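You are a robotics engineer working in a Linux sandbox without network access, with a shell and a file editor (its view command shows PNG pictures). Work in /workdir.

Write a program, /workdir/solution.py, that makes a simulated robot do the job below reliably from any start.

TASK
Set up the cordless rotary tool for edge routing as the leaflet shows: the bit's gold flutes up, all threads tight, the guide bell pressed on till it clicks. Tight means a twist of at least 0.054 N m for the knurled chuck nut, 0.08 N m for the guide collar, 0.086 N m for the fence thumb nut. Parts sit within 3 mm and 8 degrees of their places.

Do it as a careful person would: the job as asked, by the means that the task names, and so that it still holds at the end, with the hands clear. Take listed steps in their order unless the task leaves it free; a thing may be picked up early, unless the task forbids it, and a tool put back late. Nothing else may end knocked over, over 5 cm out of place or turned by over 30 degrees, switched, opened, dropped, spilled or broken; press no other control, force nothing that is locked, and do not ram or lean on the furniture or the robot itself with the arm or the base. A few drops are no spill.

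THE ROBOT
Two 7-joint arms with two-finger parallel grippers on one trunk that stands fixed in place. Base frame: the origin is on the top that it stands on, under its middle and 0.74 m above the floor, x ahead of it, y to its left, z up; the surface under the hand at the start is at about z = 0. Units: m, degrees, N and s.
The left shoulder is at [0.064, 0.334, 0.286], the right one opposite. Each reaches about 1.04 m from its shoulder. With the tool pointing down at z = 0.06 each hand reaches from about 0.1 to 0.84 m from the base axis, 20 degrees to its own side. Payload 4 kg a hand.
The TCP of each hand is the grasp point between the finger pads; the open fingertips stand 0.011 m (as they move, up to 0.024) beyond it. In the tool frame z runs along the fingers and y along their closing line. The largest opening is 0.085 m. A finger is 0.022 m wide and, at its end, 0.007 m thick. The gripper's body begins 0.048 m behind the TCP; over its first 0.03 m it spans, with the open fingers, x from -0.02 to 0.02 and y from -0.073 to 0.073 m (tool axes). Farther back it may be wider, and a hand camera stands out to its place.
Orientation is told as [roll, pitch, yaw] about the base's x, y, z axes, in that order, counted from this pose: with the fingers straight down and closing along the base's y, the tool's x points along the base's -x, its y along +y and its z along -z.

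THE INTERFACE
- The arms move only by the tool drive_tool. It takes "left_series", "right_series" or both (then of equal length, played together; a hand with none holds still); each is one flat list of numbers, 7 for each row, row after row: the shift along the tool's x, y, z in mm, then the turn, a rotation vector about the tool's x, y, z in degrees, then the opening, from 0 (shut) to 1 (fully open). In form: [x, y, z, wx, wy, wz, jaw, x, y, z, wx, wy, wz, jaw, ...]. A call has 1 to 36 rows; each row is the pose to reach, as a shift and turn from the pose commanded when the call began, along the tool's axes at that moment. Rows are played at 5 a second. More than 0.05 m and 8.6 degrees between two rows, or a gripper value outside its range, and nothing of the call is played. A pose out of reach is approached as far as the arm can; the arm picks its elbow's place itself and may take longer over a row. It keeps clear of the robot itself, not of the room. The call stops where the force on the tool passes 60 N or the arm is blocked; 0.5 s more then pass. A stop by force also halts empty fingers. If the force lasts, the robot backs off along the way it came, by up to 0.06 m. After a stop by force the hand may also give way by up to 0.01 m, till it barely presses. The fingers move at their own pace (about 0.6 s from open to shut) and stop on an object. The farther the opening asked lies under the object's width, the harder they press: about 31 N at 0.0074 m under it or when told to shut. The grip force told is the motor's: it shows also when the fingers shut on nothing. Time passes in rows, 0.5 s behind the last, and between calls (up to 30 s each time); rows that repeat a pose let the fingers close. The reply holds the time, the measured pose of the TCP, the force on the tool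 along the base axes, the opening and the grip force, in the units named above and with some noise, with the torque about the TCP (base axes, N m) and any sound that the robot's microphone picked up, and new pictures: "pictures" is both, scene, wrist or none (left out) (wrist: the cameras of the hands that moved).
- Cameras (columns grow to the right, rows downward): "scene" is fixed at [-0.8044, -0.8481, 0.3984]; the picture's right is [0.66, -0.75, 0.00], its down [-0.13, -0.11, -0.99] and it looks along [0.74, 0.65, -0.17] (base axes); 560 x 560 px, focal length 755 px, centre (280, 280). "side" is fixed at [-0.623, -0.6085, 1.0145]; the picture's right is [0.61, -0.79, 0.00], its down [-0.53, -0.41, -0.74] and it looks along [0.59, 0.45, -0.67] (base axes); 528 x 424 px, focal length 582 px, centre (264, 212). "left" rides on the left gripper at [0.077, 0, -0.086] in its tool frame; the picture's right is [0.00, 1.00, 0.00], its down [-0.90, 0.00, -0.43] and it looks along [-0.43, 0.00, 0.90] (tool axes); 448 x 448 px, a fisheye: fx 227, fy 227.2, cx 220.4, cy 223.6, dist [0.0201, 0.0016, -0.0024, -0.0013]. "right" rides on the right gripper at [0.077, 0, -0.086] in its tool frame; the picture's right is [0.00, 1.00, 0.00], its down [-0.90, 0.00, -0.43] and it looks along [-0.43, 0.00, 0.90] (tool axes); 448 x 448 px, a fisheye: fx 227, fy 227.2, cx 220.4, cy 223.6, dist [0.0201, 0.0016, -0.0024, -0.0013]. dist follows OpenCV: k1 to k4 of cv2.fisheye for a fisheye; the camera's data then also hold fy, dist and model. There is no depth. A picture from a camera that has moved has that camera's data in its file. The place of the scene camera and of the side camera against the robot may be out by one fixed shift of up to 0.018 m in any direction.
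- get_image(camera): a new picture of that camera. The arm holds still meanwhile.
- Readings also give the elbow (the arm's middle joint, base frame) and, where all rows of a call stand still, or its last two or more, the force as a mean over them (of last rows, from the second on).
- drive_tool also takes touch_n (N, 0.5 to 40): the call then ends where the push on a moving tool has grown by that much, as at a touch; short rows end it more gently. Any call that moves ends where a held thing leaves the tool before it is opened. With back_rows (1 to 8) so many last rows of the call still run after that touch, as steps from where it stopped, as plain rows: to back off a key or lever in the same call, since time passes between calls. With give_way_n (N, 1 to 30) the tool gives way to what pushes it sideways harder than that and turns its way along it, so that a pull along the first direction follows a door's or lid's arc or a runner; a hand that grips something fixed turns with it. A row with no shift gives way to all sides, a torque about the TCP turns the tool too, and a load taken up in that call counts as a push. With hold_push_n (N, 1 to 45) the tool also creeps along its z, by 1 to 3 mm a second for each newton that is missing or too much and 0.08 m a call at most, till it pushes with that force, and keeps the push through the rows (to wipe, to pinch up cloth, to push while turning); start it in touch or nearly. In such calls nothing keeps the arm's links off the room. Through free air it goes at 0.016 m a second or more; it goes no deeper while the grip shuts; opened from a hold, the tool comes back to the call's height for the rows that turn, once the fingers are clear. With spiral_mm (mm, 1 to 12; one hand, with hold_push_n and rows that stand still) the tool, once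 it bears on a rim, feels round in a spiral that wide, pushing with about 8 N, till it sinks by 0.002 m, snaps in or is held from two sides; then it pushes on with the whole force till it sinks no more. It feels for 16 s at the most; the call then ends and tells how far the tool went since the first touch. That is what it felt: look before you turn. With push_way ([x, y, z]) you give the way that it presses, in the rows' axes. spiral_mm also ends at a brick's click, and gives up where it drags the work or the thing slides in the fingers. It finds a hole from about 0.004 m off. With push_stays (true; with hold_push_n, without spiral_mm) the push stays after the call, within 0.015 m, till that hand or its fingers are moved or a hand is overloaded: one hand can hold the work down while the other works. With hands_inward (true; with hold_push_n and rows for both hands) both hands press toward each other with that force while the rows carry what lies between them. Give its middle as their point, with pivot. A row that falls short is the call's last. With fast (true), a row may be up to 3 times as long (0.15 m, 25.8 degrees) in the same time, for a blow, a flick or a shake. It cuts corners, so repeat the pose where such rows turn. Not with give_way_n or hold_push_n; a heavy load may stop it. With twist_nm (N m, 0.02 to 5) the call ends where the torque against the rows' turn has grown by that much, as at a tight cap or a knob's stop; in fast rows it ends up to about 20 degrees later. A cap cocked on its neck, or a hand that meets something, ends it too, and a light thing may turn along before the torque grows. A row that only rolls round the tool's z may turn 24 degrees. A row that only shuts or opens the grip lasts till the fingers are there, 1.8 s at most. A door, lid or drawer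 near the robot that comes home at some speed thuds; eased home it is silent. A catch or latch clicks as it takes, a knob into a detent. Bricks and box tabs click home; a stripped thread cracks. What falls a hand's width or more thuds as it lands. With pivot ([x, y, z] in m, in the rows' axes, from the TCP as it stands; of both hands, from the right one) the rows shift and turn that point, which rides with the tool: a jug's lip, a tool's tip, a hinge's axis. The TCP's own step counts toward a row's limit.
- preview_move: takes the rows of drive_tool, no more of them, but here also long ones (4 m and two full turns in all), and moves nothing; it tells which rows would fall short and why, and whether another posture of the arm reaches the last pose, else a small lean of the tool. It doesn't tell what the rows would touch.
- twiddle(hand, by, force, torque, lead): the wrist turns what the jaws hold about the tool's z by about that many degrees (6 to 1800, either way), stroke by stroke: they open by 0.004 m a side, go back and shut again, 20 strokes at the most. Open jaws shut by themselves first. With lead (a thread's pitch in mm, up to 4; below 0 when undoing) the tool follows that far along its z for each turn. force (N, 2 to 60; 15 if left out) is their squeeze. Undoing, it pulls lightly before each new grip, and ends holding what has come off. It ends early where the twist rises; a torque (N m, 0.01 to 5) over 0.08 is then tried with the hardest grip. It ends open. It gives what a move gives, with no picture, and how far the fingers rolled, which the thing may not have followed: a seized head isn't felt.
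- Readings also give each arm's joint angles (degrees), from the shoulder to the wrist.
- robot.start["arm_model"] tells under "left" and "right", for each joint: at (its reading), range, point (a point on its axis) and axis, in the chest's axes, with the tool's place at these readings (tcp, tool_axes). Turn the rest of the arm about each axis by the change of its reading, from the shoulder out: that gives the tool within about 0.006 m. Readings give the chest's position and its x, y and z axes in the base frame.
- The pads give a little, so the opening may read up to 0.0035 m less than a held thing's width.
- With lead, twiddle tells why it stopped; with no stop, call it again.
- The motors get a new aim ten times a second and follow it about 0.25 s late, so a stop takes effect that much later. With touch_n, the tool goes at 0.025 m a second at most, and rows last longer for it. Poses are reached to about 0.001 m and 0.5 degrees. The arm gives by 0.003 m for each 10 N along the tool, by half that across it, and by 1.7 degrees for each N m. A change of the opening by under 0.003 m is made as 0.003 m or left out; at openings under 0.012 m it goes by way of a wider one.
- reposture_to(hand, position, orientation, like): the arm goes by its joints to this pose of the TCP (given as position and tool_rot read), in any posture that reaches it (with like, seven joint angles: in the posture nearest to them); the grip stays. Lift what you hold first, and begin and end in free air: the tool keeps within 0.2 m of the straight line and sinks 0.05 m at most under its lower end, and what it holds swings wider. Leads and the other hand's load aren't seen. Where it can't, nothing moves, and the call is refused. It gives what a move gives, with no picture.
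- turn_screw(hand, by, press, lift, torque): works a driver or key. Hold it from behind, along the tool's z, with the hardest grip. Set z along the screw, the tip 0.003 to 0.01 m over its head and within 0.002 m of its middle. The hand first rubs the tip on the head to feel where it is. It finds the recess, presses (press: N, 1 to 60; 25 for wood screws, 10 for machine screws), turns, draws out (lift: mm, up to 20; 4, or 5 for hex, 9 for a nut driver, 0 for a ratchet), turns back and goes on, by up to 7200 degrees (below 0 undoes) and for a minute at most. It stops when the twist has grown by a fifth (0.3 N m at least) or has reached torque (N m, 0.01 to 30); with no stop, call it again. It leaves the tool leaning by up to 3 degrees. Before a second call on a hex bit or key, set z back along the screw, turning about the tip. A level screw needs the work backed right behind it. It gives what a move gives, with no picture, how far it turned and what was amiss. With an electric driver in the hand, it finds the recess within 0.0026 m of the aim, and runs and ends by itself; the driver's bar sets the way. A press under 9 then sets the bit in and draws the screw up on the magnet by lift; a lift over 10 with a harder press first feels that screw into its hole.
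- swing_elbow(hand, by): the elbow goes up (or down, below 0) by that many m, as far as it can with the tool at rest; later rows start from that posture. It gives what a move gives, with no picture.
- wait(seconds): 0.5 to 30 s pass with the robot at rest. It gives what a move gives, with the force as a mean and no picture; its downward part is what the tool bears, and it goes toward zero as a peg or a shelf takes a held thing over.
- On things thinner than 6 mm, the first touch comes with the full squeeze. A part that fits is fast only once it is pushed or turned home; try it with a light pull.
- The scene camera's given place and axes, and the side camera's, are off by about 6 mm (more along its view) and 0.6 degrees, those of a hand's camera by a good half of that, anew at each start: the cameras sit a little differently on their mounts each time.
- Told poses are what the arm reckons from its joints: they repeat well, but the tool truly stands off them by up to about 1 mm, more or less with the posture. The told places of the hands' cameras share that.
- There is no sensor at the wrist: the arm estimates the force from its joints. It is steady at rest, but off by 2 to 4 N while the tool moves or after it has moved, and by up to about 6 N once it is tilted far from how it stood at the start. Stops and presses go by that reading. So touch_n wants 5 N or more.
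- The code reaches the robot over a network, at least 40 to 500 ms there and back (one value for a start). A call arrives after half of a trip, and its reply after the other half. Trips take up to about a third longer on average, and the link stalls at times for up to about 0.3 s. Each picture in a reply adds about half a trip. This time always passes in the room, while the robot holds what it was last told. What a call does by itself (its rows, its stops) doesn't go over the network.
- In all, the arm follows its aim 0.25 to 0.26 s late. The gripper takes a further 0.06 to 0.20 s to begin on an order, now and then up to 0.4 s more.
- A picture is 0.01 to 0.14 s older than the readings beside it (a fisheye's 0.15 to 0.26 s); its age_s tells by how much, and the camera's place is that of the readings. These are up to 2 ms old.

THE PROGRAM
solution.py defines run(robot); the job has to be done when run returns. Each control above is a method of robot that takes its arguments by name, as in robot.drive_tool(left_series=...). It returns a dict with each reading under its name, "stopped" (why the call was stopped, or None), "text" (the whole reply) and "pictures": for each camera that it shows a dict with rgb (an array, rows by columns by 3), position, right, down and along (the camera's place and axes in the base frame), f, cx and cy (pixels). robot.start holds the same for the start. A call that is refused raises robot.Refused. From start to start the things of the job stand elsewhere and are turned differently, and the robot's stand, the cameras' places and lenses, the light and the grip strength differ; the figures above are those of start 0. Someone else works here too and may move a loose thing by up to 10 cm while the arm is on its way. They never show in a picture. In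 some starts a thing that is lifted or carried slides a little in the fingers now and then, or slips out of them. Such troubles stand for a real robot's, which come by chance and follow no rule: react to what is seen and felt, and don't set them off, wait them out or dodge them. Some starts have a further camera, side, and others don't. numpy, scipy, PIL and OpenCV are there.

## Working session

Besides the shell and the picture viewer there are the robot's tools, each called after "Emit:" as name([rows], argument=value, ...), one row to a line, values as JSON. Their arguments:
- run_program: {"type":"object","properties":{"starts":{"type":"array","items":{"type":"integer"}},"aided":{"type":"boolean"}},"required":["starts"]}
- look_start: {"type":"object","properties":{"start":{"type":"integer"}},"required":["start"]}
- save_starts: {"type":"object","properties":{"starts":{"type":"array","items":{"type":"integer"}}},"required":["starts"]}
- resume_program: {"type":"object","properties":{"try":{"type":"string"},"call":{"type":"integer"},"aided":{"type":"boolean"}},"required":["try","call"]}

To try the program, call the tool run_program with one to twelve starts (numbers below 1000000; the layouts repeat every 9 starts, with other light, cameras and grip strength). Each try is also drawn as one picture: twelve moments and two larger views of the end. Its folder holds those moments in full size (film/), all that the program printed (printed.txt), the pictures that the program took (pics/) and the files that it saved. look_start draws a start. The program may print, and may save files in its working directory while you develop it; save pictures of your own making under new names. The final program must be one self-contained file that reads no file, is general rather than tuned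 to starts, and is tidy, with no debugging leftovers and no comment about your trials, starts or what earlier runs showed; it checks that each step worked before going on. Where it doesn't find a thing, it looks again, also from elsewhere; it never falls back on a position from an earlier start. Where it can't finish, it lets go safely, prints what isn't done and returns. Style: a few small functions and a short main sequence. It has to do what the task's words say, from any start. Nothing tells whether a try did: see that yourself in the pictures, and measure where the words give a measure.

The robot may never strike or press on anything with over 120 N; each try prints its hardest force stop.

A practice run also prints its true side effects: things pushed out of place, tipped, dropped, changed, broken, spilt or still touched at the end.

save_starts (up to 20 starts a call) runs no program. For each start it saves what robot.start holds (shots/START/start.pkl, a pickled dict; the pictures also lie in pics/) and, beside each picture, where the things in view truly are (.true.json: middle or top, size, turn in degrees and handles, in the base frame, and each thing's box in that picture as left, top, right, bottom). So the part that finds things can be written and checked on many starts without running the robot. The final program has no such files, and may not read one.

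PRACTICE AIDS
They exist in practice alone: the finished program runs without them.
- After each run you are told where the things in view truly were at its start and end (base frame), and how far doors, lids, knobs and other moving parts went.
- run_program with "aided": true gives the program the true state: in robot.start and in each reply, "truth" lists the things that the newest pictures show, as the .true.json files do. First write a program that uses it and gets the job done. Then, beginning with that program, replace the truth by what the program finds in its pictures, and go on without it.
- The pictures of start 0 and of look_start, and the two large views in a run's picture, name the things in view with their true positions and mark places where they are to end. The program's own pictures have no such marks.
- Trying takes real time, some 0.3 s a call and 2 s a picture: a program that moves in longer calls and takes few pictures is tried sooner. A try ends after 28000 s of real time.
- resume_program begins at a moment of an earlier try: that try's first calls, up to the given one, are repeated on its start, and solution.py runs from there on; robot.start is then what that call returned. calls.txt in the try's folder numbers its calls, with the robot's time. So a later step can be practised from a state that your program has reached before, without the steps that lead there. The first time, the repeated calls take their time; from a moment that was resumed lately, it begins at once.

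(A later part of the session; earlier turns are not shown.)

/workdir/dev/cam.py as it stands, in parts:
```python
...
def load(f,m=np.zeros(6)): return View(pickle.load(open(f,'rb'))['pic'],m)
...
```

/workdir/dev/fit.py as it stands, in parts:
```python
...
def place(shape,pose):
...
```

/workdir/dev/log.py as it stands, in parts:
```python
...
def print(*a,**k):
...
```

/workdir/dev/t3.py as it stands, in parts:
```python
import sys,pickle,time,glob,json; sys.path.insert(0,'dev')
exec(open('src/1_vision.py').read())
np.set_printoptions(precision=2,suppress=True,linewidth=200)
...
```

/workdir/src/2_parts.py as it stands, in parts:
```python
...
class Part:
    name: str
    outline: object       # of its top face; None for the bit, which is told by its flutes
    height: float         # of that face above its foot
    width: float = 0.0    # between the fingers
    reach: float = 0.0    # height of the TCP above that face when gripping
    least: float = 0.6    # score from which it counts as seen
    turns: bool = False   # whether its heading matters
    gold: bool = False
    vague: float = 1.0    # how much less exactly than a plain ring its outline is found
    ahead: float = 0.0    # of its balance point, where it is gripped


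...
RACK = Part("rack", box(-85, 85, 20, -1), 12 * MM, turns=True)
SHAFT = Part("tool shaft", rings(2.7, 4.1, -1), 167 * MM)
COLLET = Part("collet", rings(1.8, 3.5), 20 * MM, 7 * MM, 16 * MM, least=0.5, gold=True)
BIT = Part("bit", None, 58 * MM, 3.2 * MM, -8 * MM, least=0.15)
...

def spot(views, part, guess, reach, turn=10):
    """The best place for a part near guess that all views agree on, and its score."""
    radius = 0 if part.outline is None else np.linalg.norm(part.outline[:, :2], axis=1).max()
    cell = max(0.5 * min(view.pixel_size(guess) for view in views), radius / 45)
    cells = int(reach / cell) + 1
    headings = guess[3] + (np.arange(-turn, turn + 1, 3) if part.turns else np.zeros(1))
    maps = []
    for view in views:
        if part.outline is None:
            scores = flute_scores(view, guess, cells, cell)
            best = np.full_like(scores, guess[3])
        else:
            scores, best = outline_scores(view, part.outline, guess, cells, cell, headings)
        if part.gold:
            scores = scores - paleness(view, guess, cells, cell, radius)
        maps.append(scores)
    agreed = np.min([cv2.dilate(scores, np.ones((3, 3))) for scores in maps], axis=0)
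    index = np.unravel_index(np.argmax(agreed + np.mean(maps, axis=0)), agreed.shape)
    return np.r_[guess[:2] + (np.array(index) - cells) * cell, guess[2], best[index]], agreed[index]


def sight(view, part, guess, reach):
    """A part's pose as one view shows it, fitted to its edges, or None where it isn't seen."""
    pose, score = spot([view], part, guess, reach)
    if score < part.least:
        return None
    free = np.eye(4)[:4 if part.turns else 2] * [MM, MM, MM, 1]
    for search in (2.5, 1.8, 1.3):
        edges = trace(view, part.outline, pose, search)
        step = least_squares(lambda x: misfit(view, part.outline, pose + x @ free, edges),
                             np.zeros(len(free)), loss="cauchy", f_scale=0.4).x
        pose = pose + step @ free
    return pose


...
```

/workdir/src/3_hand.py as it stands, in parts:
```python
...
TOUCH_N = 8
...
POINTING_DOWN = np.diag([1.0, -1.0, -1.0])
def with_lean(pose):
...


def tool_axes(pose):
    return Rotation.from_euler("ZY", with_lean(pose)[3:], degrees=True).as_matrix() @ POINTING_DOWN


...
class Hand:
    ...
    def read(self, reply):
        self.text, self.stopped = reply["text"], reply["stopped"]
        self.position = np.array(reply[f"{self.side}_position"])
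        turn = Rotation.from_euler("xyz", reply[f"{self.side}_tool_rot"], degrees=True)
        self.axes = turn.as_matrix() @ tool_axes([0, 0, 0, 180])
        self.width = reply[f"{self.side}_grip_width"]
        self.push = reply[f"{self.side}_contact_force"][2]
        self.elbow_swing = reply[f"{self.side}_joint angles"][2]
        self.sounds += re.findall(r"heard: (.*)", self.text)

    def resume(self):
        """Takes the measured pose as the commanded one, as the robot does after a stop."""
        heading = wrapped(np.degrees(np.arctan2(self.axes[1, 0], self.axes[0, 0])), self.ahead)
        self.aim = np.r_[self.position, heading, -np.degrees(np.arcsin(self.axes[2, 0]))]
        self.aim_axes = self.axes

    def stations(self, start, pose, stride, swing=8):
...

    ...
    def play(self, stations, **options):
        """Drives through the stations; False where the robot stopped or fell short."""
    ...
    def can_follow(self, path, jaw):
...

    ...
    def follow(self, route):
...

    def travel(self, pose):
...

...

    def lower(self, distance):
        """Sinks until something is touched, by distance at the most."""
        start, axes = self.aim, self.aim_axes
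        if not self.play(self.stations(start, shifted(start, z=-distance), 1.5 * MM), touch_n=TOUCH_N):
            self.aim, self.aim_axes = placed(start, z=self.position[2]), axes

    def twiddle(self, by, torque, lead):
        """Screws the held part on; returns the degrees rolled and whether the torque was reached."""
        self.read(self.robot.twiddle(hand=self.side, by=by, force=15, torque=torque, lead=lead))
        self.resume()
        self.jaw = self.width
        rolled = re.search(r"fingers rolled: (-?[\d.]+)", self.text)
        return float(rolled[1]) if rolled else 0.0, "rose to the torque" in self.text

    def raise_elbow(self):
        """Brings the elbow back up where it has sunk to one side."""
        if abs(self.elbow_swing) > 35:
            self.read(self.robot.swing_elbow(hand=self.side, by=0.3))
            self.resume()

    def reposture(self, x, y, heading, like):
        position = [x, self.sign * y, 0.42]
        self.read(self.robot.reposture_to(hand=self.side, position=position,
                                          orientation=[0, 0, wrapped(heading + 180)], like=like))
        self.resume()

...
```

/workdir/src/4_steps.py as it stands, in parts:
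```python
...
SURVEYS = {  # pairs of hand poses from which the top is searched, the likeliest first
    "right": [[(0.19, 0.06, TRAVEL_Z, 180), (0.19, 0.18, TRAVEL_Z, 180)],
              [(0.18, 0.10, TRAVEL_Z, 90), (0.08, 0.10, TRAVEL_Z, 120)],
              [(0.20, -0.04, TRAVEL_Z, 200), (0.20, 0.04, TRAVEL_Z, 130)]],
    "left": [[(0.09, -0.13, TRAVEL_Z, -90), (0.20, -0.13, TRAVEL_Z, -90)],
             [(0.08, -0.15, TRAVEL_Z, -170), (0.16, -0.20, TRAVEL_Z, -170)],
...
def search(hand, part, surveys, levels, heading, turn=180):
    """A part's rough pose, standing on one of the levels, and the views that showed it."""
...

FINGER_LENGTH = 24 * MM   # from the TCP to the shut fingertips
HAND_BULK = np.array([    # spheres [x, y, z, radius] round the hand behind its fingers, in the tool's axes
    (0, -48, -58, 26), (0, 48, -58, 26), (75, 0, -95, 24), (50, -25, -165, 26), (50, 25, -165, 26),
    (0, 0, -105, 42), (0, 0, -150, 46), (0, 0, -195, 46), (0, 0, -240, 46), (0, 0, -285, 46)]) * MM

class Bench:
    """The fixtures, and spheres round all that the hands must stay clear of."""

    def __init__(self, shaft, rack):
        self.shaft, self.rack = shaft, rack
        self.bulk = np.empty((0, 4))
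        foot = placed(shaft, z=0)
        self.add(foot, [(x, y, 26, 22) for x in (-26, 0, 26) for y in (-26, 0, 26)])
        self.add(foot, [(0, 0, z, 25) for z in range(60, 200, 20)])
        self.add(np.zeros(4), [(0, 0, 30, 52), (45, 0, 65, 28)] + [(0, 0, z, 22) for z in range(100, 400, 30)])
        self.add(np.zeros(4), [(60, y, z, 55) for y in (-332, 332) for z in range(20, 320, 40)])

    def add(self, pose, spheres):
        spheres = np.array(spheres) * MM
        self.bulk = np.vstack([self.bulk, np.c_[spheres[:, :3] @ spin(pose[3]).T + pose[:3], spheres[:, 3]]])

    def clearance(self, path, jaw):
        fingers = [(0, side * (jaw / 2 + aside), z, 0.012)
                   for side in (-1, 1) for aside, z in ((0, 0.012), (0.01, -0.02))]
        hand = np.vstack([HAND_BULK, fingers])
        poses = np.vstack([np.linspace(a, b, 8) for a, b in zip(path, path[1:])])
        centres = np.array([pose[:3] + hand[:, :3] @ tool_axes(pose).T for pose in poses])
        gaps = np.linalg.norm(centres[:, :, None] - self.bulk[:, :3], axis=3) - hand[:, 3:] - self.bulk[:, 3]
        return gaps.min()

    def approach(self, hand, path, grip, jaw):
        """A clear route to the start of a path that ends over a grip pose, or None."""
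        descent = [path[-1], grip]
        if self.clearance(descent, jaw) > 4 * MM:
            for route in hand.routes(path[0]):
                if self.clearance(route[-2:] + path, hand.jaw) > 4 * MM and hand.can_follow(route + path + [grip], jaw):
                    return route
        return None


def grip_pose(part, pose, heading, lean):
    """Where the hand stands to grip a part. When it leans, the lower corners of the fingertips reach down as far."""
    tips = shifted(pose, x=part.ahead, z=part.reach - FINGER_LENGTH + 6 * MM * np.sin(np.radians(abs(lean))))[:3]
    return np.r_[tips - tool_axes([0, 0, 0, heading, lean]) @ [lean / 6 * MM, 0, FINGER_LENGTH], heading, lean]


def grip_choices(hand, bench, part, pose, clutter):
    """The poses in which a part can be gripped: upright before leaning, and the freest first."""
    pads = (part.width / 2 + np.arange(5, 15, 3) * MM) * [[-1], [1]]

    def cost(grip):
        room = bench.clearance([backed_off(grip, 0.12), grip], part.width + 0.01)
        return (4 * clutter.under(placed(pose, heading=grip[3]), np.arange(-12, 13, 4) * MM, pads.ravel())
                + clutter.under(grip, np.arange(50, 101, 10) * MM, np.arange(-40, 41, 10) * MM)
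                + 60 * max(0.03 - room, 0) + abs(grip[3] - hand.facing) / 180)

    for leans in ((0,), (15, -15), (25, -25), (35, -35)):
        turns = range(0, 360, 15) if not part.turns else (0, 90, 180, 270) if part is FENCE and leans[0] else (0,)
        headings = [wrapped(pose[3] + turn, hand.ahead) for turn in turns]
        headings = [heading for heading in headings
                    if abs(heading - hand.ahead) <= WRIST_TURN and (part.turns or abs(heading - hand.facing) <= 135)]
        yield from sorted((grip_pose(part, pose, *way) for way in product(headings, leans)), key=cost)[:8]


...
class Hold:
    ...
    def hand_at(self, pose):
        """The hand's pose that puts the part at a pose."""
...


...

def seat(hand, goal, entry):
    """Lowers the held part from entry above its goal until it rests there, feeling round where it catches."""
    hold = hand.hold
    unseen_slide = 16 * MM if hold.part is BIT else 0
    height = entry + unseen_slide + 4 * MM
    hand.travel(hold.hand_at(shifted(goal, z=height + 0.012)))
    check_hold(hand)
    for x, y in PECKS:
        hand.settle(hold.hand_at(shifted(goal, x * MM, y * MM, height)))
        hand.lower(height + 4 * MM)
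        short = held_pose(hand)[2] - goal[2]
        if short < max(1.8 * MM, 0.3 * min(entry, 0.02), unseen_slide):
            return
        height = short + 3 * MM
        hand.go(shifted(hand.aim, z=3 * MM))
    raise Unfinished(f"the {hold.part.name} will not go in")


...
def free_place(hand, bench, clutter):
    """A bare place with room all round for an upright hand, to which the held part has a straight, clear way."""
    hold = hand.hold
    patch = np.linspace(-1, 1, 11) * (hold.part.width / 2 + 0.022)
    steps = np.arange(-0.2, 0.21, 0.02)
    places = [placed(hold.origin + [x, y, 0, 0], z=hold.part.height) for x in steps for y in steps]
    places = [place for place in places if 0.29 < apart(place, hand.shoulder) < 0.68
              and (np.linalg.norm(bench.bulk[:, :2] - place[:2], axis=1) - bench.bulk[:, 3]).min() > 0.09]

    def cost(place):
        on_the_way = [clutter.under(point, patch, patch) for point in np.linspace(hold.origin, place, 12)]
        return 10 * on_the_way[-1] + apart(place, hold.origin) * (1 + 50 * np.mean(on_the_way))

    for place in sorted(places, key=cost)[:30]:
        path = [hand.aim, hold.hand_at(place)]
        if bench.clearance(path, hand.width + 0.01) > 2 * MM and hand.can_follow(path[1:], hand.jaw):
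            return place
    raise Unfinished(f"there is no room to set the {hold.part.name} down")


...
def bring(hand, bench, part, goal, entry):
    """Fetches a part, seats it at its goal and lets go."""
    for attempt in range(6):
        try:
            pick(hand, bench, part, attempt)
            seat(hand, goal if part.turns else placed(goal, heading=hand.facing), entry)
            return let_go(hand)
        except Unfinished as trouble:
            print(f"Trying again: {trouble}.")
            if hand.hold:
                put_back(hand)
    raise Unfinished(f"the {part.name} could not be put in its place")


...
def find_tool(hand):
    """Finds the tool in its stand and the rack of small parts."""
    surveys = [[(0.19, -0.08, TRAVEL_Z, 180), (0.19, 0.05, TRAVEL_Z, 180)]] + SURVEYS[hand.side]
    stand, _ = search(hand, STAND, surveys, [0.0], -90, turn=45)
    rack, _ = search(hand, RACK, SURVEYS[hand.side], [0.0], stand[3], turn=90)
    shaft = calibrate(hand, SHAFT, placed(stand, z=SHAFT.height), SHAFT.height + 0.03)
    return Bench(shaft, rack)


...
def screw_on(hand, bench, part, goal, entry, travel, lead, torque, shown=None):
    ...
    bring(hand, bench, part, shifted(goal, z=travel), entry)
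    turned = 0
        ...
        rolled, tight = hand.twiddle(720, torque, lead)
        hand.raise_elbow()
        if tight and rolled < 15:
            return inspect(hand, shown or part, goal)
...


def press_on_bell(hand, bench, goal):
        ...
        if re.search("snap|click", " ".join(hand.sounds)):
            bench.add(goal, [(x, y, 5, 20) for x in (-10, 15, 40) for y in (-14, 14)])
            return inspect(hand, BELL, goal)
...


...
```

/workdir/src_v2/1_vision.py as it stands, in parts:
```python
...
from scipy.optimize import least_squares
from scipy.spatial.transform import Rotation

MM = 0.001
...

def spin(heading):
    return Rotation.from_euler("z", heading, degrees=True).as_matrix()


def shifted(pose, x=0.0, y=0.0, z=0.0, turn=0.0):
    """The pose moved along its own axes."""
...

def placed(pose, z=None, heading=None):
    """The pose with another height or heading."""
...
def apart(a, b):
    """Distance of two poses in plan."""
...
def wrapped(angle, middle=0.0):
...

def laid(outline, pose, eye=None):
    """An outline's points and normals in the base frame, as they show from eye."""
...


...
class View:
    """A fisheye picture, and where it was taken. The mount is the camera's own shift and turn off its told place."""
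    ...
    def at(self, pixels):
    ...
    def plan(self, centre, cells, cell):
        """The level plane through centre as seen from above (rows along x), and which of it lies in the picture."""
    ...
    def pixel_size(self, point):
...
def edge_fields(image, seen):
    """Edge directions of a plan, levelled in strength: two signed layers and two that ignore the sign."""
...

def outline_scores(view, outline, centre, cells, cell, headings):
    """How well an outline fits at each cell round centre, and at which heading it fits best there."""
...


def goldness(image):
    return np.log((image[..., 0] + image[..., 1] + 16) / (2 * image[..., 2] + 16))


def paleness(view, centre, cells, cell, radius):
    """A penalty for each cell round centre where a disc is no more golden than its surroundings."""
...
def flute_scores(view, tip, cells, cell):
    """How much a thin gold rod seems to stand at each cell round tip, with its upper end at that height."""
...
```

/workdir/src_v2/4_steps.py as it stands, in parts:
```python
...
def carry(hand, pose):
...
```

```bash
cd /workdir && python3 - <<'E'
import re
def sub(f,a,b,n=1):
    s=open(f).read(); assert s.count(a)>=1,(f,a); open(f,'w').write(s.replace(a,b,n))
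def between(f,a,b,new):
    s=open(f).read(); i=s.index(a); j=s.index(b,i); open(f,'w').write(s[:i]+new+s[j:])
V,P,H,S='src/1_vision.py','src/2_parts.py','src/3_hand.py','src/4_steps.py'
sub(V,"from scipy.spatial.transform","from scipy.spatial import ConvexHull\nfrom scipy.spatial.transform")
sub(V,'''def spin(heading):
    return Rotation.from_euler("z", heading, degrees=True).as_matrix()
''','''def spin(heading, tilt=0.0):
    """Axes with that heading, tipped over toward it by tilt."""
    return Rotation.from_euler("ZY", [heading, tilt], degrees=True).as_matrix()
''')
sub(V,'''def laid(outline, pose, eye=None):''','''def silhouette(corners, eye, count=64):
    """The outline of a convex solid as it shows from eye, cast on the level plane through the origin."""
    cast = eye[:2] + (corners[:, :2] - eye[:2]) * eye[2] / (eye[2] - corners[:, 2:])
    hull = cast[ConvexHull(cast).vertices]
    ways = np.roll(hull, -1, axis=0) - hull
    lengths = np.linalg.norm(ways, axis=1)
    ends, marks = np.cumsum(lengths), (np.arange(count) + 0.5) / count * lengths.sum()
    side = np.searchsorted(ends, marks)
    way = (ways / lengths[:, None])[side]
    points = hull[side] + way * (marks - (ends - lengths)[side])[:, None]
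    return np.c_[points, way[:, 1], -way[:, 0], np.zeros((count, 2))]


def laid(outline, pose, eye=None):''')
between(V,'def outline_scores(','def goldness(','''def outline_scores(view, outlines, centre, cells, cell):
    """How well each of the outlines, given in the base's axes, fits at each cell round centre."""
    margin = int(max(np.abs(outline[:, :2]).max() for outline in outlines) / cell) + 2
    fields = edge_fields(*view.plan(centre, cells + margin, cell))
    scores = []
    for outline in outlines:
        nx, ny, sign = outline[:, 2:5].T
        weights = np.c_[sign * nx, sign * ny, (sign == 0) * (nx * nx - ny * ny), (sign == 0) * 2 * nx * ny]
        kernel = np.zeros((2 * margin + 1, 2 * margin + 1, 4), np.float32)
        np.add.at(kernel, tuple(np.rint(outline[:, :2] / cell).astype(int).T + margin), weights / len(outline))
        scores.append(cv2.matchTemplate(fields, kernel, cv2.TM_CCORR))
    return np.array(scores)


''')
sub(P,'''    ahead: float = 0.0    # of its balance point, where it is gripped
''','''    ahead: float = 0.0    # how far it is gripped from the middle of that face, along its heading
    solid: object = None  # corners about the middle of that face, where it is told by its silhouette instead
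    tilt: float = 0.0     # how far it is tipped over toward its heading

    def shown(self, eye, heading):
        """Its outline in the base's axes, from an eye given relative to it."""
        if self.solid is not None:
            return silhouette(self.solid @ spin(heading, self.tilt).T, eye)
        turn = spin(heading)[:2, :2].T
        return np.c_[self.outline[:, :2] @ turn, self.outline[:, 2:4] @ turn, self.outline[:, 4:]]
''')
sub(P,'SHAFT = Part(','''LEAFLET = Part("leaflet", None, 0.0, least=0.3, turns=True, tilt=27,
               solid=np.array(list(product((0, 2), (-210, 210), (0, 100)))) * MM)
SHAFT = Part(''')
between(P,'def spot(','def sight(','''def spot(views, part, guess, reach, turn=10):
    """The best pose for a part near guess that all views agree on, and its score."""
    headings = guess[3] + (np.arange(-turn, turn + 1, 3) if part.turns else np.zeros(1))
    radius = 0 if part is BIT else np.linalg.norm(part.shown(np.r_[0, 0, 1], 0)[:, :2], axis=1).max()
    cell = max(0.5 * min(view.pixel_size(guess) for view in views), radius / 45)
    cells = int(reach / cell) + 1
    least, total = np.inf, 0
    for view in views:
        if part is BIT:
            maps = flute_scores(view, guess, cells, cell)[None]
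        else:
            outlines = [part.shown(view.position - guess[:3], heading) for heading in headings]
            maps = outline_scores(view, outlines, guess, cells, cell)
        if part.gold:
            maps = maps - paleness(view, guess, cells, cell, radius)
        least = np.minimum(least, [cv2.dilate(scores, np.ones((3, 3))) for scores in maps])
        total = total + maps / len(views)
    best = np.unravel_index(np.argmax(least + total), least.shape)
    return np.r_[guess[:2] + (np.array(best[1:]) - cells) * cell, guess[2], headings[best[0]]], least[best]


''')
sub(H,'''    return Rotation.from_euler("ZY", with_lean(pose)[3:], degrees=True).as_matrix() @ POINTING_DOWN''','''    return spin(*pose[3:]) @ POINTING_DOWN''')
sub(H,'''        self.elbow_swing = reply[f"{self.side}_joint angles"][2]
''','''        self.wrist_turn = reply[f"{self.side}_joint angles"][6]
''')
sub(H,'''        heading = wrapped(np.degrees(np.arctan2(self.axes[1, 0], self.axes[0, 0])), self.ahead)
        self.aim = np.r_[self.position, heading, -np.degrees(np.arcsin(self.axes[2, 0]))]
''','''        heading, lean = np.degrees([np.arctan2(self.axes[1, 0], self.axes[0, 0]), -np.arcsin(self.axes[2, 0])])
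        self.aim = np.r_[self.position, wrapped(heading, self.ahead - self.sign * self.wrist_turn), lean]
''')
between(H,'    def raise_elbow(','    def reposture(','')
between(H,'    def lower(','    def twiddle(','''    def lower(self, distance):
        """Sinks by distance at the most, until a touch that is felt twice: sticking joints can feel like one."""
        bottom, axes = shifted(self.aim, z=-distance), self.aim_axes
        while True:
            before = self.position[2]
            if self.play(self.stations(self.aim, bottom, 1.5 * MM), touch_n=TOUCH_N):
                return
            self.aim, self.aim_axes = placed(bottom, z=self.position[2]), axes
            if self.position[2] > before - 0.7 * MM:
                return

''')
sub(S,"        hand.raise_elbow()\n","")
between(S,'class Bench:','    def approach(','''class Bench:
    """The fixtures, and rounded boxes round all that the hands must stay clear of."""

    def __init__(self, shaft, rack, leaflet):
        self.shaft, self.rack = shaft, rack
        self.boxes = []
        foot, origin = placed(shaft, z=0), np.zeros(4)
        self.add(foot, (0, 0, 23), (43, 43, 23))                  # the stand
        self.add(foot, (0, 0, 120), (0, 0, 60), 25)               # the tool
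        self.add(leaflet, (100, 0, 150), (100, 212, 150), 3, LEAFLET.tilt)
        self.add(origin, (550, 0, 500), (100, 1000, 500))         # the window
        self.add(origin, (0, 0, 15), (0, 0, 15), 52)              # the trunk's foot, its plate and its pole
        self.add(origin, (30, 0, 75), (40, 32, 18))
        self.add(origin, (0, 0, 250), (0, 0, 150), 22)
        for side in (-1, 1):                                      # the arms' feet
            self.add(origin, (60, 332 * side, 150), (0, 0, 150), 52)

    def add(self, pose, middle, half_size, rounding=0, tilt=0):
        axes = spin(pose[3], tilt)
        self.boxes.append((pose[:3] + axes @ middle * MM, axes, np.multiply(half_size, MM), rounding * MM))

    def distance(self, points):
        return np.min([np.linalg.norm(np.maximum(np.abs((points - middle) @ axes) - half_size, 0), axis=-1) - rounding
                       for middle, axes, half_size, rounding in self.boxes], axis=0)

    def clearance(self, path, jaw):
        fingers = [(0, side * (jaw / 2 + aside), z, 0.012)
                   for side in (-1, 1) for aside, z in ((0, 0.012), (0.01, -0.02))]
        hand = np.vstack([HAND_BULK, fingers])
        poses = np.vstack([np.linspace(a, b, 8) for a, b in zip(path, path[1:])])
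        centres = np.array([pose[:3] + hand[:, :3] @ tool_axes(pose).T for pose in poses])
        return (self.distance(centres) - hand[:, 3]).min()

''')
between(S,'def grip_pose(','def grip_choices(','''def grip_pose(part, pose, heading, lean):
    """Where the hand stands to grip a part. When it leans, the lower corners of the fingertips reach down as far."""
    edge = np.copysign(FINGER_WIDTH / 2, lean)
    spot_held = placed(shifted(pose, x=part.ahead, z=part.reach - FINGER_LENGTH), heading=heading)
    corner = shifted(spot_held, x=edge * np.cos(np.radians(2 * lean)))
    return np.r_[corner[:3] - tool_axes([*corner, lean]) @ [edge, 0, FINGER_LENGTH], heading, lean]


''')
sub(S,"FINGER_LENGTH = 24 * MM ","FINGER_WIDTH = 22 * MM\nFINGER_LENGTH = 24 * MM ")
sub(S,"(np.linalg.norm(bench.bulk[:, :2] - place[:2], axis=1) - bench.bulk[:, 3]).min() > 0.09","bench.distance(place[:3] + [0, 0, 0.05]) > 0.08")
sub(S,"bench.add(goal, [(x, y, 5, 20) for x in (-10, 15, 40) for y in (-14, 14)])","bench.add(goal, (14, 0, 5), (43, 30, 20))")
sub(S,'''    rack, _ = search(hand, RACK, SURVEYS[hand.side], [0.0], stand[3], turn=90)
''','''    rack, views = search(hand, RACK, SURVEYS[hand.side], [0.0], stand[3], turn=90)
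    leaflet, _ = spot(views, LEAFLET, np.r_[rack[0] + 0.06, rack[1], 0, 0], 0.1, turn=15)
''')
sub(S,"return Bench(shaft, rack)","return Bench(shaft, rack, leaflet)")
sub(S,'''def seat(hand, goal, entry):''','''def carry(hand, bench, above):
    """Carries the held part low across the top, and lifts it only beside the tool."""
    over = np.r_[above[:3], hand.aim[3:]]
    for low in np.linspace(placed(over, z=hand.aim[2]), hand.aim, 25):
        route = [low, placed(low, z=above[2]), over, above]
        if (apart(low, bench.shaft) > 0.08 + hand.hold.part.width
                and bench.clearance([hand.aim, *route[:2]], hand.width) > 8 * MM and hand.can_follow(route, hand.jaw)):
            return hand.follow(route)
    hand.travel(above)


def seat(hand, bench, goal, entry):''')
sub(S,"    hand.travel(hold.hand_at(shifted(goal, z=height + 0.012)))","    carry(hand, bench, hold.hand_at(shifted(goal, z=height + 0.012)))")
sub(S,"seat(hand, goal if","seat(hand, bench, goal if")
L='dev/log.py'
s=open(L).read()
s=re.sub(r"_wrap\(Hand,'raise_elbow'.*\n","",s)
open(L,'w').write(s)
E
dev/build.sh; cat > dev/off.py <<'E'
import sys,json,glob,re,pickle,numpy as np,cv2
sys.path.insert(0,'/workdir')
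from solution import *
np.set_printoptions(precision=2,suppress=True,linewidth=220)
def mm(p): return None if p is None else np.array(p,float)*([1e3]*3+[1]*(len(p)-3))
def pic(f):
    d=json.load(open(f[:-4]+'.json')); d['rgb']=cv2.imread(f)[:,:,::-1].copy(); return d
def view(f,mount=np.zeros(6)): return View(pic(f),mount)
E
python3 - <<'E'
import sys; sys.path.insert(0,'dev')
from off import *
T={0:(311,76,-97),1:(341,105,-88),2:(301,150,-93),3:(295,155,-91),4:(333,119,-91),5:(307,139,-85),6:(311,96,-86),7:(313,86,-82),8:(303,159,-96)}
for d in sorted(glob.glob('runs/028_start*')+['runs/017_start18']):
    s=int(d.split('start')[1]); fs=sorted(glob.glob(d+'/pics/*right.png'))[3:5]
    vs=[view(f) for f in fs]
    rack,sc=spot(vs,RACK,np.r_[.113,.12,.012,-90],0.24,90)
    p,sc2=spot(vs,LEAFLET,np.r_[rack[0]+.06,rack[1],0,0],0.1,15)
    t=T[s%9]; h=t[2]+90
    print(s,mm(rack),'%.2f'%sc,mm(p),'%.2f'%sc2,'true',np.array(t[:2])-96.5*np.array([np.cos(np.radians(h)),np.sin(np.radians(h))]),h)
E
```

```text
18 [157.28 121.93  12.   -90.  ] 0.97 [217.28  69.5    0.    -6.  ] 0.63 true [215.22  87.76] -7
20 [159.21 127.7   12.   -90.  ] 0.98 [208.73 159.16   0.    -3.  ] 0.58 true [204.63 155.05] -3
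21 [153.43 131.55  12.   -90.  ] 0.98 [197.71 163.01   0.     0.  ] 0.56 true [198.51 156.68] -1
22 [149.58 177.76  12.   -90.  ] 0.97 [230.55 114.86   0.    -3.  ] 0.65 true [236.51 120.68] -1
24 [153.43 131.55  12.   -90.  ] 0.98 [213.43  89.61   0.     3.  ] 0.58 true [214.74  89.27] 4
25 [153.43 127.7   12.   -90.  ] 0.98 [213.43  64.79   0.     9.  ] 0.55 true [217.44  72.57] 8
35 [153.43 127.7   12.   -90.  ] 0.98 [208.19 169.64   0.    -6.  ] 0.57 true [207.03 169.09] -6
37 [151.51 129.63  12.   -90.  ] 0.98 [242.96 103.42   0.     0.  ] 0.61 true [244.56 101.63] 2
38 [155.36 123.85  12.   -90.  ] 0.98 [204.87 144.82   0.    -3.  ] 0.52 true [204.63 155.05] -3
39 [153.43 125.78  12.   -90.  ] 0.99 [192.47 151.99   0.     0.  ] 0.54 true [198.51 156.68] -1
40 [151.51 177.76  12.   -90.  ] 0.97 [232.48 114.86   0.    -3.  ] 0.59 true [236.51 120.68] -1
41 [149.58 129.63  12.   -90.  ] 0.95 [204.34 124.38   0.     6.  ] 0.62 true [210.87 130.59] 5
42 [155.36 131.55  12.   -90.  ] 0.95 [215.36  84.37   0.     3.  ] 0.60 true [214.74  89.27] 4
```

```bash
cd /workdir && ls && wc -l src/*.py && cat src/1_vision.py
```

```text
dev
pics
runs
shots
solution.py
src
src_v1
src_v2
start0
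  224 src/1_vision.py
   93 src/2_parts.py
  193 src/3_hand.py
  467 src/4_steps.py
  977 total
"""Sets up the cordless rotary tool for edge routing, in the leaflet's order.

The right hand fits the collet, bit, chuck nut and collar, the left hand the bell, fence and thumb nuts.
Things are found with the hand cameras, by matching their outlines at their known heights.
A pose is [x, y, z, heading] in m and degrees. A hand's heading is the side on which its camera stands out;
its pose may have a fifth figure, the lean of the wrist toward that side.
"""
import re
from dataclasses import dataclass, replace
from itertools import product

import cv2
import numpy as np
from scipy.optimize import least_squares
from scipy.spatial import ConvexHull
from scipy.spatial.transform import Rotation

MM = 0.001


class Unfinished(Exception):
    """A step could not be done."""


# ---------------------------------------------------------------- poses and outlines

def spin(heading, tilt=0.0):
    """Axes with that heading, tipped over toward it by tilt."""
    return Rotation.from_euler("ZY", [heading, tilt], degrees=True).as_matrix()


def shifted(pose, x=0.0, y=0.0, z=0.0, turn=0.0):
    """The pose moved along its own axes."""
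    return np.r_[pose[:3] + spin(pose[3]) @ [x, y, z], pose[3] + turn, pose[4:]]


def placed(pose, z=None, heading=None):
    """The pose with another height or heading."""
    return np.r_[pose[:2], pose[2] if z is None else z, pose[3] if heading is None else heading, pose[4:]]


def apart(a, b):
    """Distance of two poses in plan."""
    return np.linalg.norm(np.subtract(a[:2], b[:2]))


def wrapped(angle, middle=0.0):
    return (angle - middle + 180) % 360 - 180 + middle


def circle(radius, brighter=0, centre=(0, 0), arc=(0, 360), count=24, wall=0):
    """An outline: rows of [x, y, normal x, normal y, brighter, wall], from sizes in mm.

    brighter is 1 where the outside is the brighter side, -1 where the inside is, 0 for either.
    wall is the height of a side face that looks like the top, so that its lower edge shows instead.
    """
    angles = np.radians(np.linspace(*arc, count, endpoint=False))
    normals = np.c_[np.cos(angles), np.sin(angles)]
    return np.c_[(centre + radius * normals) * MM, normals, np.tile([brighter, wall * MM], (count, 1))]


def sides(corners, brighter=0, count=14, wall=0):
    """An outline along a chain of corners that runs anticlockwise."""
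    steps = np.linspace(0.08, 0.92, count)[:, None]
    edges = []
    for a, b in zip(np.array(corners[:-1]), np.array(corners[1:])):
        way = (b - a) / np.linalg.norm(b - a)
        edges.append(np.c_[(a + steps * (b - a)) * MM, np.tile([way[1], -way[0], brighter, wall * MM], (count, 1))])
    return np.vstack(edges)


def box(back, front, half_width, brighter=0):
    return sides([(back, -half_width), (front, -half_width), (front, half_width),
                  (back, half_width), (back, -half_width)], brighter)


def silhouette(corners, eye, count=64):
    """The outline of a convex solid as it shows from eye, cast on the level plane through the origin."""
    cast = eye[:2] + (corners[:, :2] - eye[:2]) * eye[2] / (eye[2] - corners[:, 2:])
    hull = cast[ConvexHull(cast).vertices]
    ways = np.roll(hull, -1, axis=0) - hull
    lengths = np.linalg.norm(ways, axis=1)
    ends, marks = np.cumsum(lengths), (np.arange(count) + 0.5) / count * lengths.sum()
    side = np.searchsorted(ends, marks)
    way = (ways / lengths[:, None])[side]
    points = hull[side] + way * (marks - (ends - lengths)[side])[:, None]
    return np.c_[points, way[:, 1], -way[:, 0], np.zeros((count, 2))]


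def laid(outline, pose, eye=None):
    """An outline's points and normals in the base frame, as they show from eye."""
    axes = spin(pose[3])[:, :2].T
    points, normals = outline[:, :2] @ axes + pose[:3], outline[:, 2:4] @ axes
    if eye is not None:
        points[:, 2] -= outline[:, 5] * (((eye - points) * normals).sum(1) > 0)
    return points, normals


# ---------------------------------------------------------------- pictures

class View:
    """A fisheye picture, and where it was taken. The mount is the camera's own shift and turn off its told place."""

    def __init__(self, picture, mount):
        self.rgb = picture["rgb"].astype(np.float32)
        self.focal = np.array([picture["f"], picture["fy"]])
        self.centre = np.array([picture["cx"], picture["cy"]])
        self.bend = [*picture["dist"][::-1], 1]
        self.told_position = np.array(picture["position"])
        self.told_axes = Rotation.from_matrix(np.c_[picture["right"], picture["down"], picture["along"]]).as_matrix()
        self.remount(mount)

    def remount(self, mount):
        self.position = self.told_position + self.told_axes @ mount[:3]
        self.axes = self.told_axes @ Rotation.from_rotvec(mount[3:]).as_matrix()
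        return self

    def project(self, points):
        local = (points - self.position) @ self.axes
        aside = np.hypot(local[..., 0], local[..., 1]) + 1e-12
        angle = np.arctan2(aside, local[..., 2])
        scale = angle * np.polyval(self.bend, angle ** 2) / aside
        return local[..., :2] * scale[..., None] * self.focal + self.centre

    def at(self, pixels):
        return cv2.remap(self.rgb, pixels.astype(np.float32), None, cv2.INTER_CUBIC, borderMode=cv2.BORDER_REPLICATE)

    def plan(self, centre, cells, cell):
        """The level plane through centre as seen from above (rows along x), and which of it lies in the picture."""
        steps = np.arange(-cells, cells + 1) * cell
        pixels = self.project(np.dstack(np.meshgrid(steps, steps, 0, indexing="ij")) + centre[:3])
        return self.at(pixels).clip(0), np.linalg.norm(pixels - self.centre, axis=2) < 0.95 * self.focal[0]

    def pixel_size(self, point):
        return np.linalg.norm(point[:3] - self.position) / self.focal[0]


def edge_fields(image, seen):
    """Edge directions of a plan, levelled in strength: two signed layers and two that ignore the sign."""
    gx, gy = np.gradient(cv2.GaussianBlur(np.sqrt(image), (0, 0), 1.0), axis=(0, 1))
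    xx, yy, xy = (gx * gx).mean(2), (gy * gy).mean(2), (gx * gy).mean(2)
    power = xx + yy + 0.12 ** 2
    fields = np.dstack([gx.mean(2) / np.sqrt(power), gy.mean(2) / np.sqrt(power), (xx - yy) / power, 2 * xy / power])
    return fields * seen[..., None]


def outline_scores(view, outlines, centre, cells, cell):
    """How well each of the outlines, given in the base's axes, fits at each cell round centre."""
    margin = int(max(np.abs(outline[:, :2]).max() for outline in outlines) / cell) + 2
    fields = edge_fields(*view.plan(centre, cells + margin, cell))
    scores = []
    for outline in outlines:
        nx, ny, sign = outline[:, 2:5].T
        weights = np.c_[sign * nx, sign * ny, (sign == 0) * (nx * nx - ny * ny), (sign == 0) * 2 * nx * ny]
        kernel = np.zeros((2 * margin + 1, 2 * margin + 1, 4), np.float32)
        np.add.at(kernel, tuple(np.rint(outline[:, :2] / cell).astype(int).T + margin), weights / len(outline))
        scores.append(cv2.matchTemplate(fields, kernel, cv2.TM_CCORR))
    return np.array(scores)


def goldness(image):
    return np.log((image[..., 0] + image[..., 1] + 16) / (2 * image[..., 2] + 16))


def paleness(view, centre, cells, cell, radius):
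    """A penalty for each cell round centre where a disc is no more golden than its surroundings."""
    margin = int(6 * radius / cell)
    gold = goldness(view.plan(centre, cells + margin, cell)[0])
    excess = cv2.GaussianBlur(gold, (0, 0), 0.6 * radius / cell) - cv2.GaussianBlur(gold, (0, 0), 3 * radius / cell)
    return np.clip(0.5 - 5 * excess[margin:-margin, margin:-margin], 0, 1)


def flute_scores(view, tip, cells, cell):
    """How much a thin gold rod seems to stand at each cell round tip, with its upper end at that height."""
    layers = []
    for depth in np.linspace(1, 23, 12) * MM:
        image, seen = view.plan(tip[:3] - [0, 0, depth], cells, cell)
        gold = goldness(image) * seen
        layers.append(cv2.GaussianBlur(gold, (0, 0), 1.0 * MM / cell) - cv2.GaussianBlur(gold, (0, 0), 3 * MM / cell))
    return np.mean(layers, axis=0)


def trace(view, outline, pose, reach):
    """Where the picture's edges lie beside the outline: pixels, their normals and how sure each is."""
    points, normals = laid(outline, pose, view.position)
    pixels = view.project(points)
    along = view.project(points + np.cross([0, 0, 1e-4], normals)) - pixels
    along /= np.linalg.norm(along, axis=1)[:, None]
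    across = np.c_[-along[:, 1], along[:, 0]]
    steps = np.arange(-reach - 0.5, reach + 0.55, 0.1)
    rays = pixels[:, None] + steps[:, None] * across[:, None]
    profiles = np.mean([view.at(rays + aside * along[:, None]) for aside in (-0.7, 0, 0.7)], axis=0)
    change = profiles[:, 10:] - profiles[:, :-10]
    sign = outline[:, 4:5]
    strength = np.where(sign != 0, change.mean(2) * sign, np.sqrt((change ** 2).mean(2)))
    best = strength.argmax(1)
    sure = np.clip(strength.max(1) / 12 - 0.3, 0, 1) * (best > 0) * (best < strength.shape[1] - 1)
    return pixels + steps[5 + best, None] * across, across, sure


def misfit(view, outline, pose, edges):
    pixels, across, sure = edges
    return ((view.project(laid(outline, pose, view.position)[0]) - pixels) * across).sum(1) * sure


class Clutter:
    """A map of how unlike the bare top each place round centre looks, from 0 to 1."""

    CELL, CELLS = 2 * MM, 150

    def __init__(self, views, centre):
        self.centre = np.r_[centre[:2], 6 * MM]
        maps = []
        for view in views:
            image, seen = view.plan(self.centre, self.CELLS, self.CELL)
            tones = np.dstack([np.log(image.mean(2) + 8) / 0.5, goldness(image) / 0.2])
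            maps.append(np.where(seen, np.linalg.norm(tones - np.median(tones[seen], axis=0), axis=2), 1))
        self.map = np.clip(2 * np.min(maps, axis=0) - 1, 0, 1)

    def under(self, pose, xs, ys):
        """The mean over a grid of places, given in the pose's axes."""
        points = np.array([(x, y, 0) for x in xs for y in ys]) @ spin(pose[3]).T + pose[:3]
        cells = np.rint((points - self.centre)[:, :2] / self.CELL).astype(int) + self.CELLS
        return self.map[tuple(cells.clip(0, 2 * self.CELLS).T)].mean()
```

```bash
cd /workdir && cat src/2_parts.py
```

```text
# ---------------------------------------------------------------- the parts

@dataclass(eq=False)
class Part:
    name: str
    outline: object       # of its top face; None for the bit, which is told by its flutes
    height: float         # of that face above its foot
    width: float = 0.0    # between the fingers
    reach: float = 0.0    # height of the TCP above that face when gripping
    least: float = 0.6    # score from which it counts as seen
    turns: bool = False   # whether its heading matters
    gold: bool = False
    vague: float = 1.0    # how much less exactly than a plain ring its outline is found
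    ahead: float = 0.0    # how far it is gripped from the middle of that face, along its heading
    solid: object = None  # corners about the middle of that face, where it is told by its silhouette instead
    tilt: float = 0.0     # how far it is tipped over toward its heading

    def shown(self, eye, heading):
        """Its outline in the base's axes, from an eye given relative to it."""
        if self.solid is not None:
            return silhouette(self.solid @ spin(heading, self.tilt).T, eye)
        turn = spin(heading)[:2, :2].T
        return np.c_[self.outline[:, :2] @ turn, self.outline[:, 2:4] @ turn, self.outline[:, 4:]]


def rings(hole, rim, brighter=0):
    return np.vstack([circle(hole, 1), circle(rim, brighter)])


STAND = Part("tool stand", np.vstack([box(-42.5, 42.5, 42.5), box(-23, 23, 23, 1)]), 46 * MM, least=0.4, turns=True)
RACK = Part("rack", box(-85, 85, 20, -1), 12 * MM, turns=True)
LEAFLET = Part("leaflet", None, 0.0, least=0.3, turns=True, tilt=27,
               solid=np.array(list(product((0, 2), (-210, 210), (0, 100)))) * MM)
SHAFT = Part("tool shaft", rings(2.7, 4.1, -1), 167 * MM)
COLLET = Part("collet", rings(1.8, 3.5), 20 * MM, 7 * MM, 16 * MM, least=0.5, gold=True)
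BIT = Part("bit", None, 58 * MM, 3.2 * MM, -8 * MM, least=0.15)
CHUCK_NUT = Part("chuck nut", rings(1.7, 5.9), 22 * MM, 15 * MM, 8 * MM)
CHUCK_TOP = replace(CHUCK_NUT, outline=circle(5.9, -1, count=36))
COLLAR = Part("guide collar", rings(10, 13.6), 33 * MM, 30 * MM, 3 * MM, least=0.5)
BELL = Part("guide bell", np.vstack([circle(29, arc=(55, 310), count=32, wall=3), circle(19, count=32),
                                     sides([(21, -29), (56, -29), (56, 29), (21, 29)], wall=3)]),
            53 * MM, 58 * MM, 2 * MM, least=0.52, turns=True, vague=2, ahead=11.5 * MM)
FENCE = Part("fence", np.vstack([circle(2.45, 1, (13, side), count=12) for side in (-20, 20)] + [box(-19, 24, 29, -1)]),
             10 * MM, 58 * MM, 11 * MM, turns=True)
FENCE_TOP = replace(FENCE, outline=box(-19, 24, 29, -1), vague=8)
THUMB_NUT = Part("thumb nut", rings(2, 7.6), 14 * MM, 16 * MM, 12.5 * MM, gold=True)


def spot(views, part, guess, reach, turn=10):
    """The best pose for a part near guess that all views agree on, and its score."""
    headings = guess[3] + (np.arange(-turn, turn + 1, 3) if part.turns else np.zeros(1))
    radius = 0 if part is BIT else np.linalg.norm(part.shown(np.r_[0, 0, 1], 0)[:, :2], axis=1).max()
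    cell = max(0.5 * min(view.pixel_size(guess) for view in views), radius / 45)
    cells = int(reach / cell) + 1
    least, total = np.inf, 0
    for view in views:
        if part is BIT:
            maps = flute_scores(view, guess, cells, cell)[None]
        else:
            outlines = [part.shown(view.position - guess[:3], heading) for heading in headings]
            maps = outline_scores(view, outlines, guess, cells, cell)
        if part.gold:
            maps = maps - paleness(view, guess, cells, cell, radius)
        least = np.minimum(least, [cv2.dilate(scores, np.ones((3, 3))) for scores in maps])
        total = total + maps / len(views)
    best = np.unravel_index(np.argmax(least + total), least.shape)
    return np.r_[guess[:2] + (np.array(best[1:]) - cells) * cell, guess[2], headings[best[0]]], least[best]


def sight(view, part, guess, reach):
    """A part's pose as one view shows it, fitted to its edges, or None where it isn't seen."""
    pose, score = spot([view], part, guess, reach)
    if score < part.least:
        return None
    free = np.eye(4)[:4 if part.turns else 2] * [MM, MM, MM, 1]
    for search in (2.5, 1.8, 1.3):
        edges = trace(view, part.outline, pose, search)
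        step = least_squares(lambda x: misfit(view, part.outline, pose + x @ free, edges),
                             np.zeros(len(free)), loss="cauchy", f_scale=0.4).x
        pose = pose + step @ free
    return pose


def cross_flutes(views, guess):
    """Where the bit stands, from views of two sides, or None where it isn't seen."""
    cell, cells = 0.1 * MM, 140
    maps = np.array([flute_scores(view, guess, cells, cell)[90:-90, 90:-90] for view in views])
    row, column = np.unravel_index(np.argmax(maps.sum(0)), maps.shape[1:])
    if maps[:, row, column].min() < BIT.least:
        return None
    return guess + np.r_[(row - 50) * cell, (column - 50) * cell, 0, 0]
```

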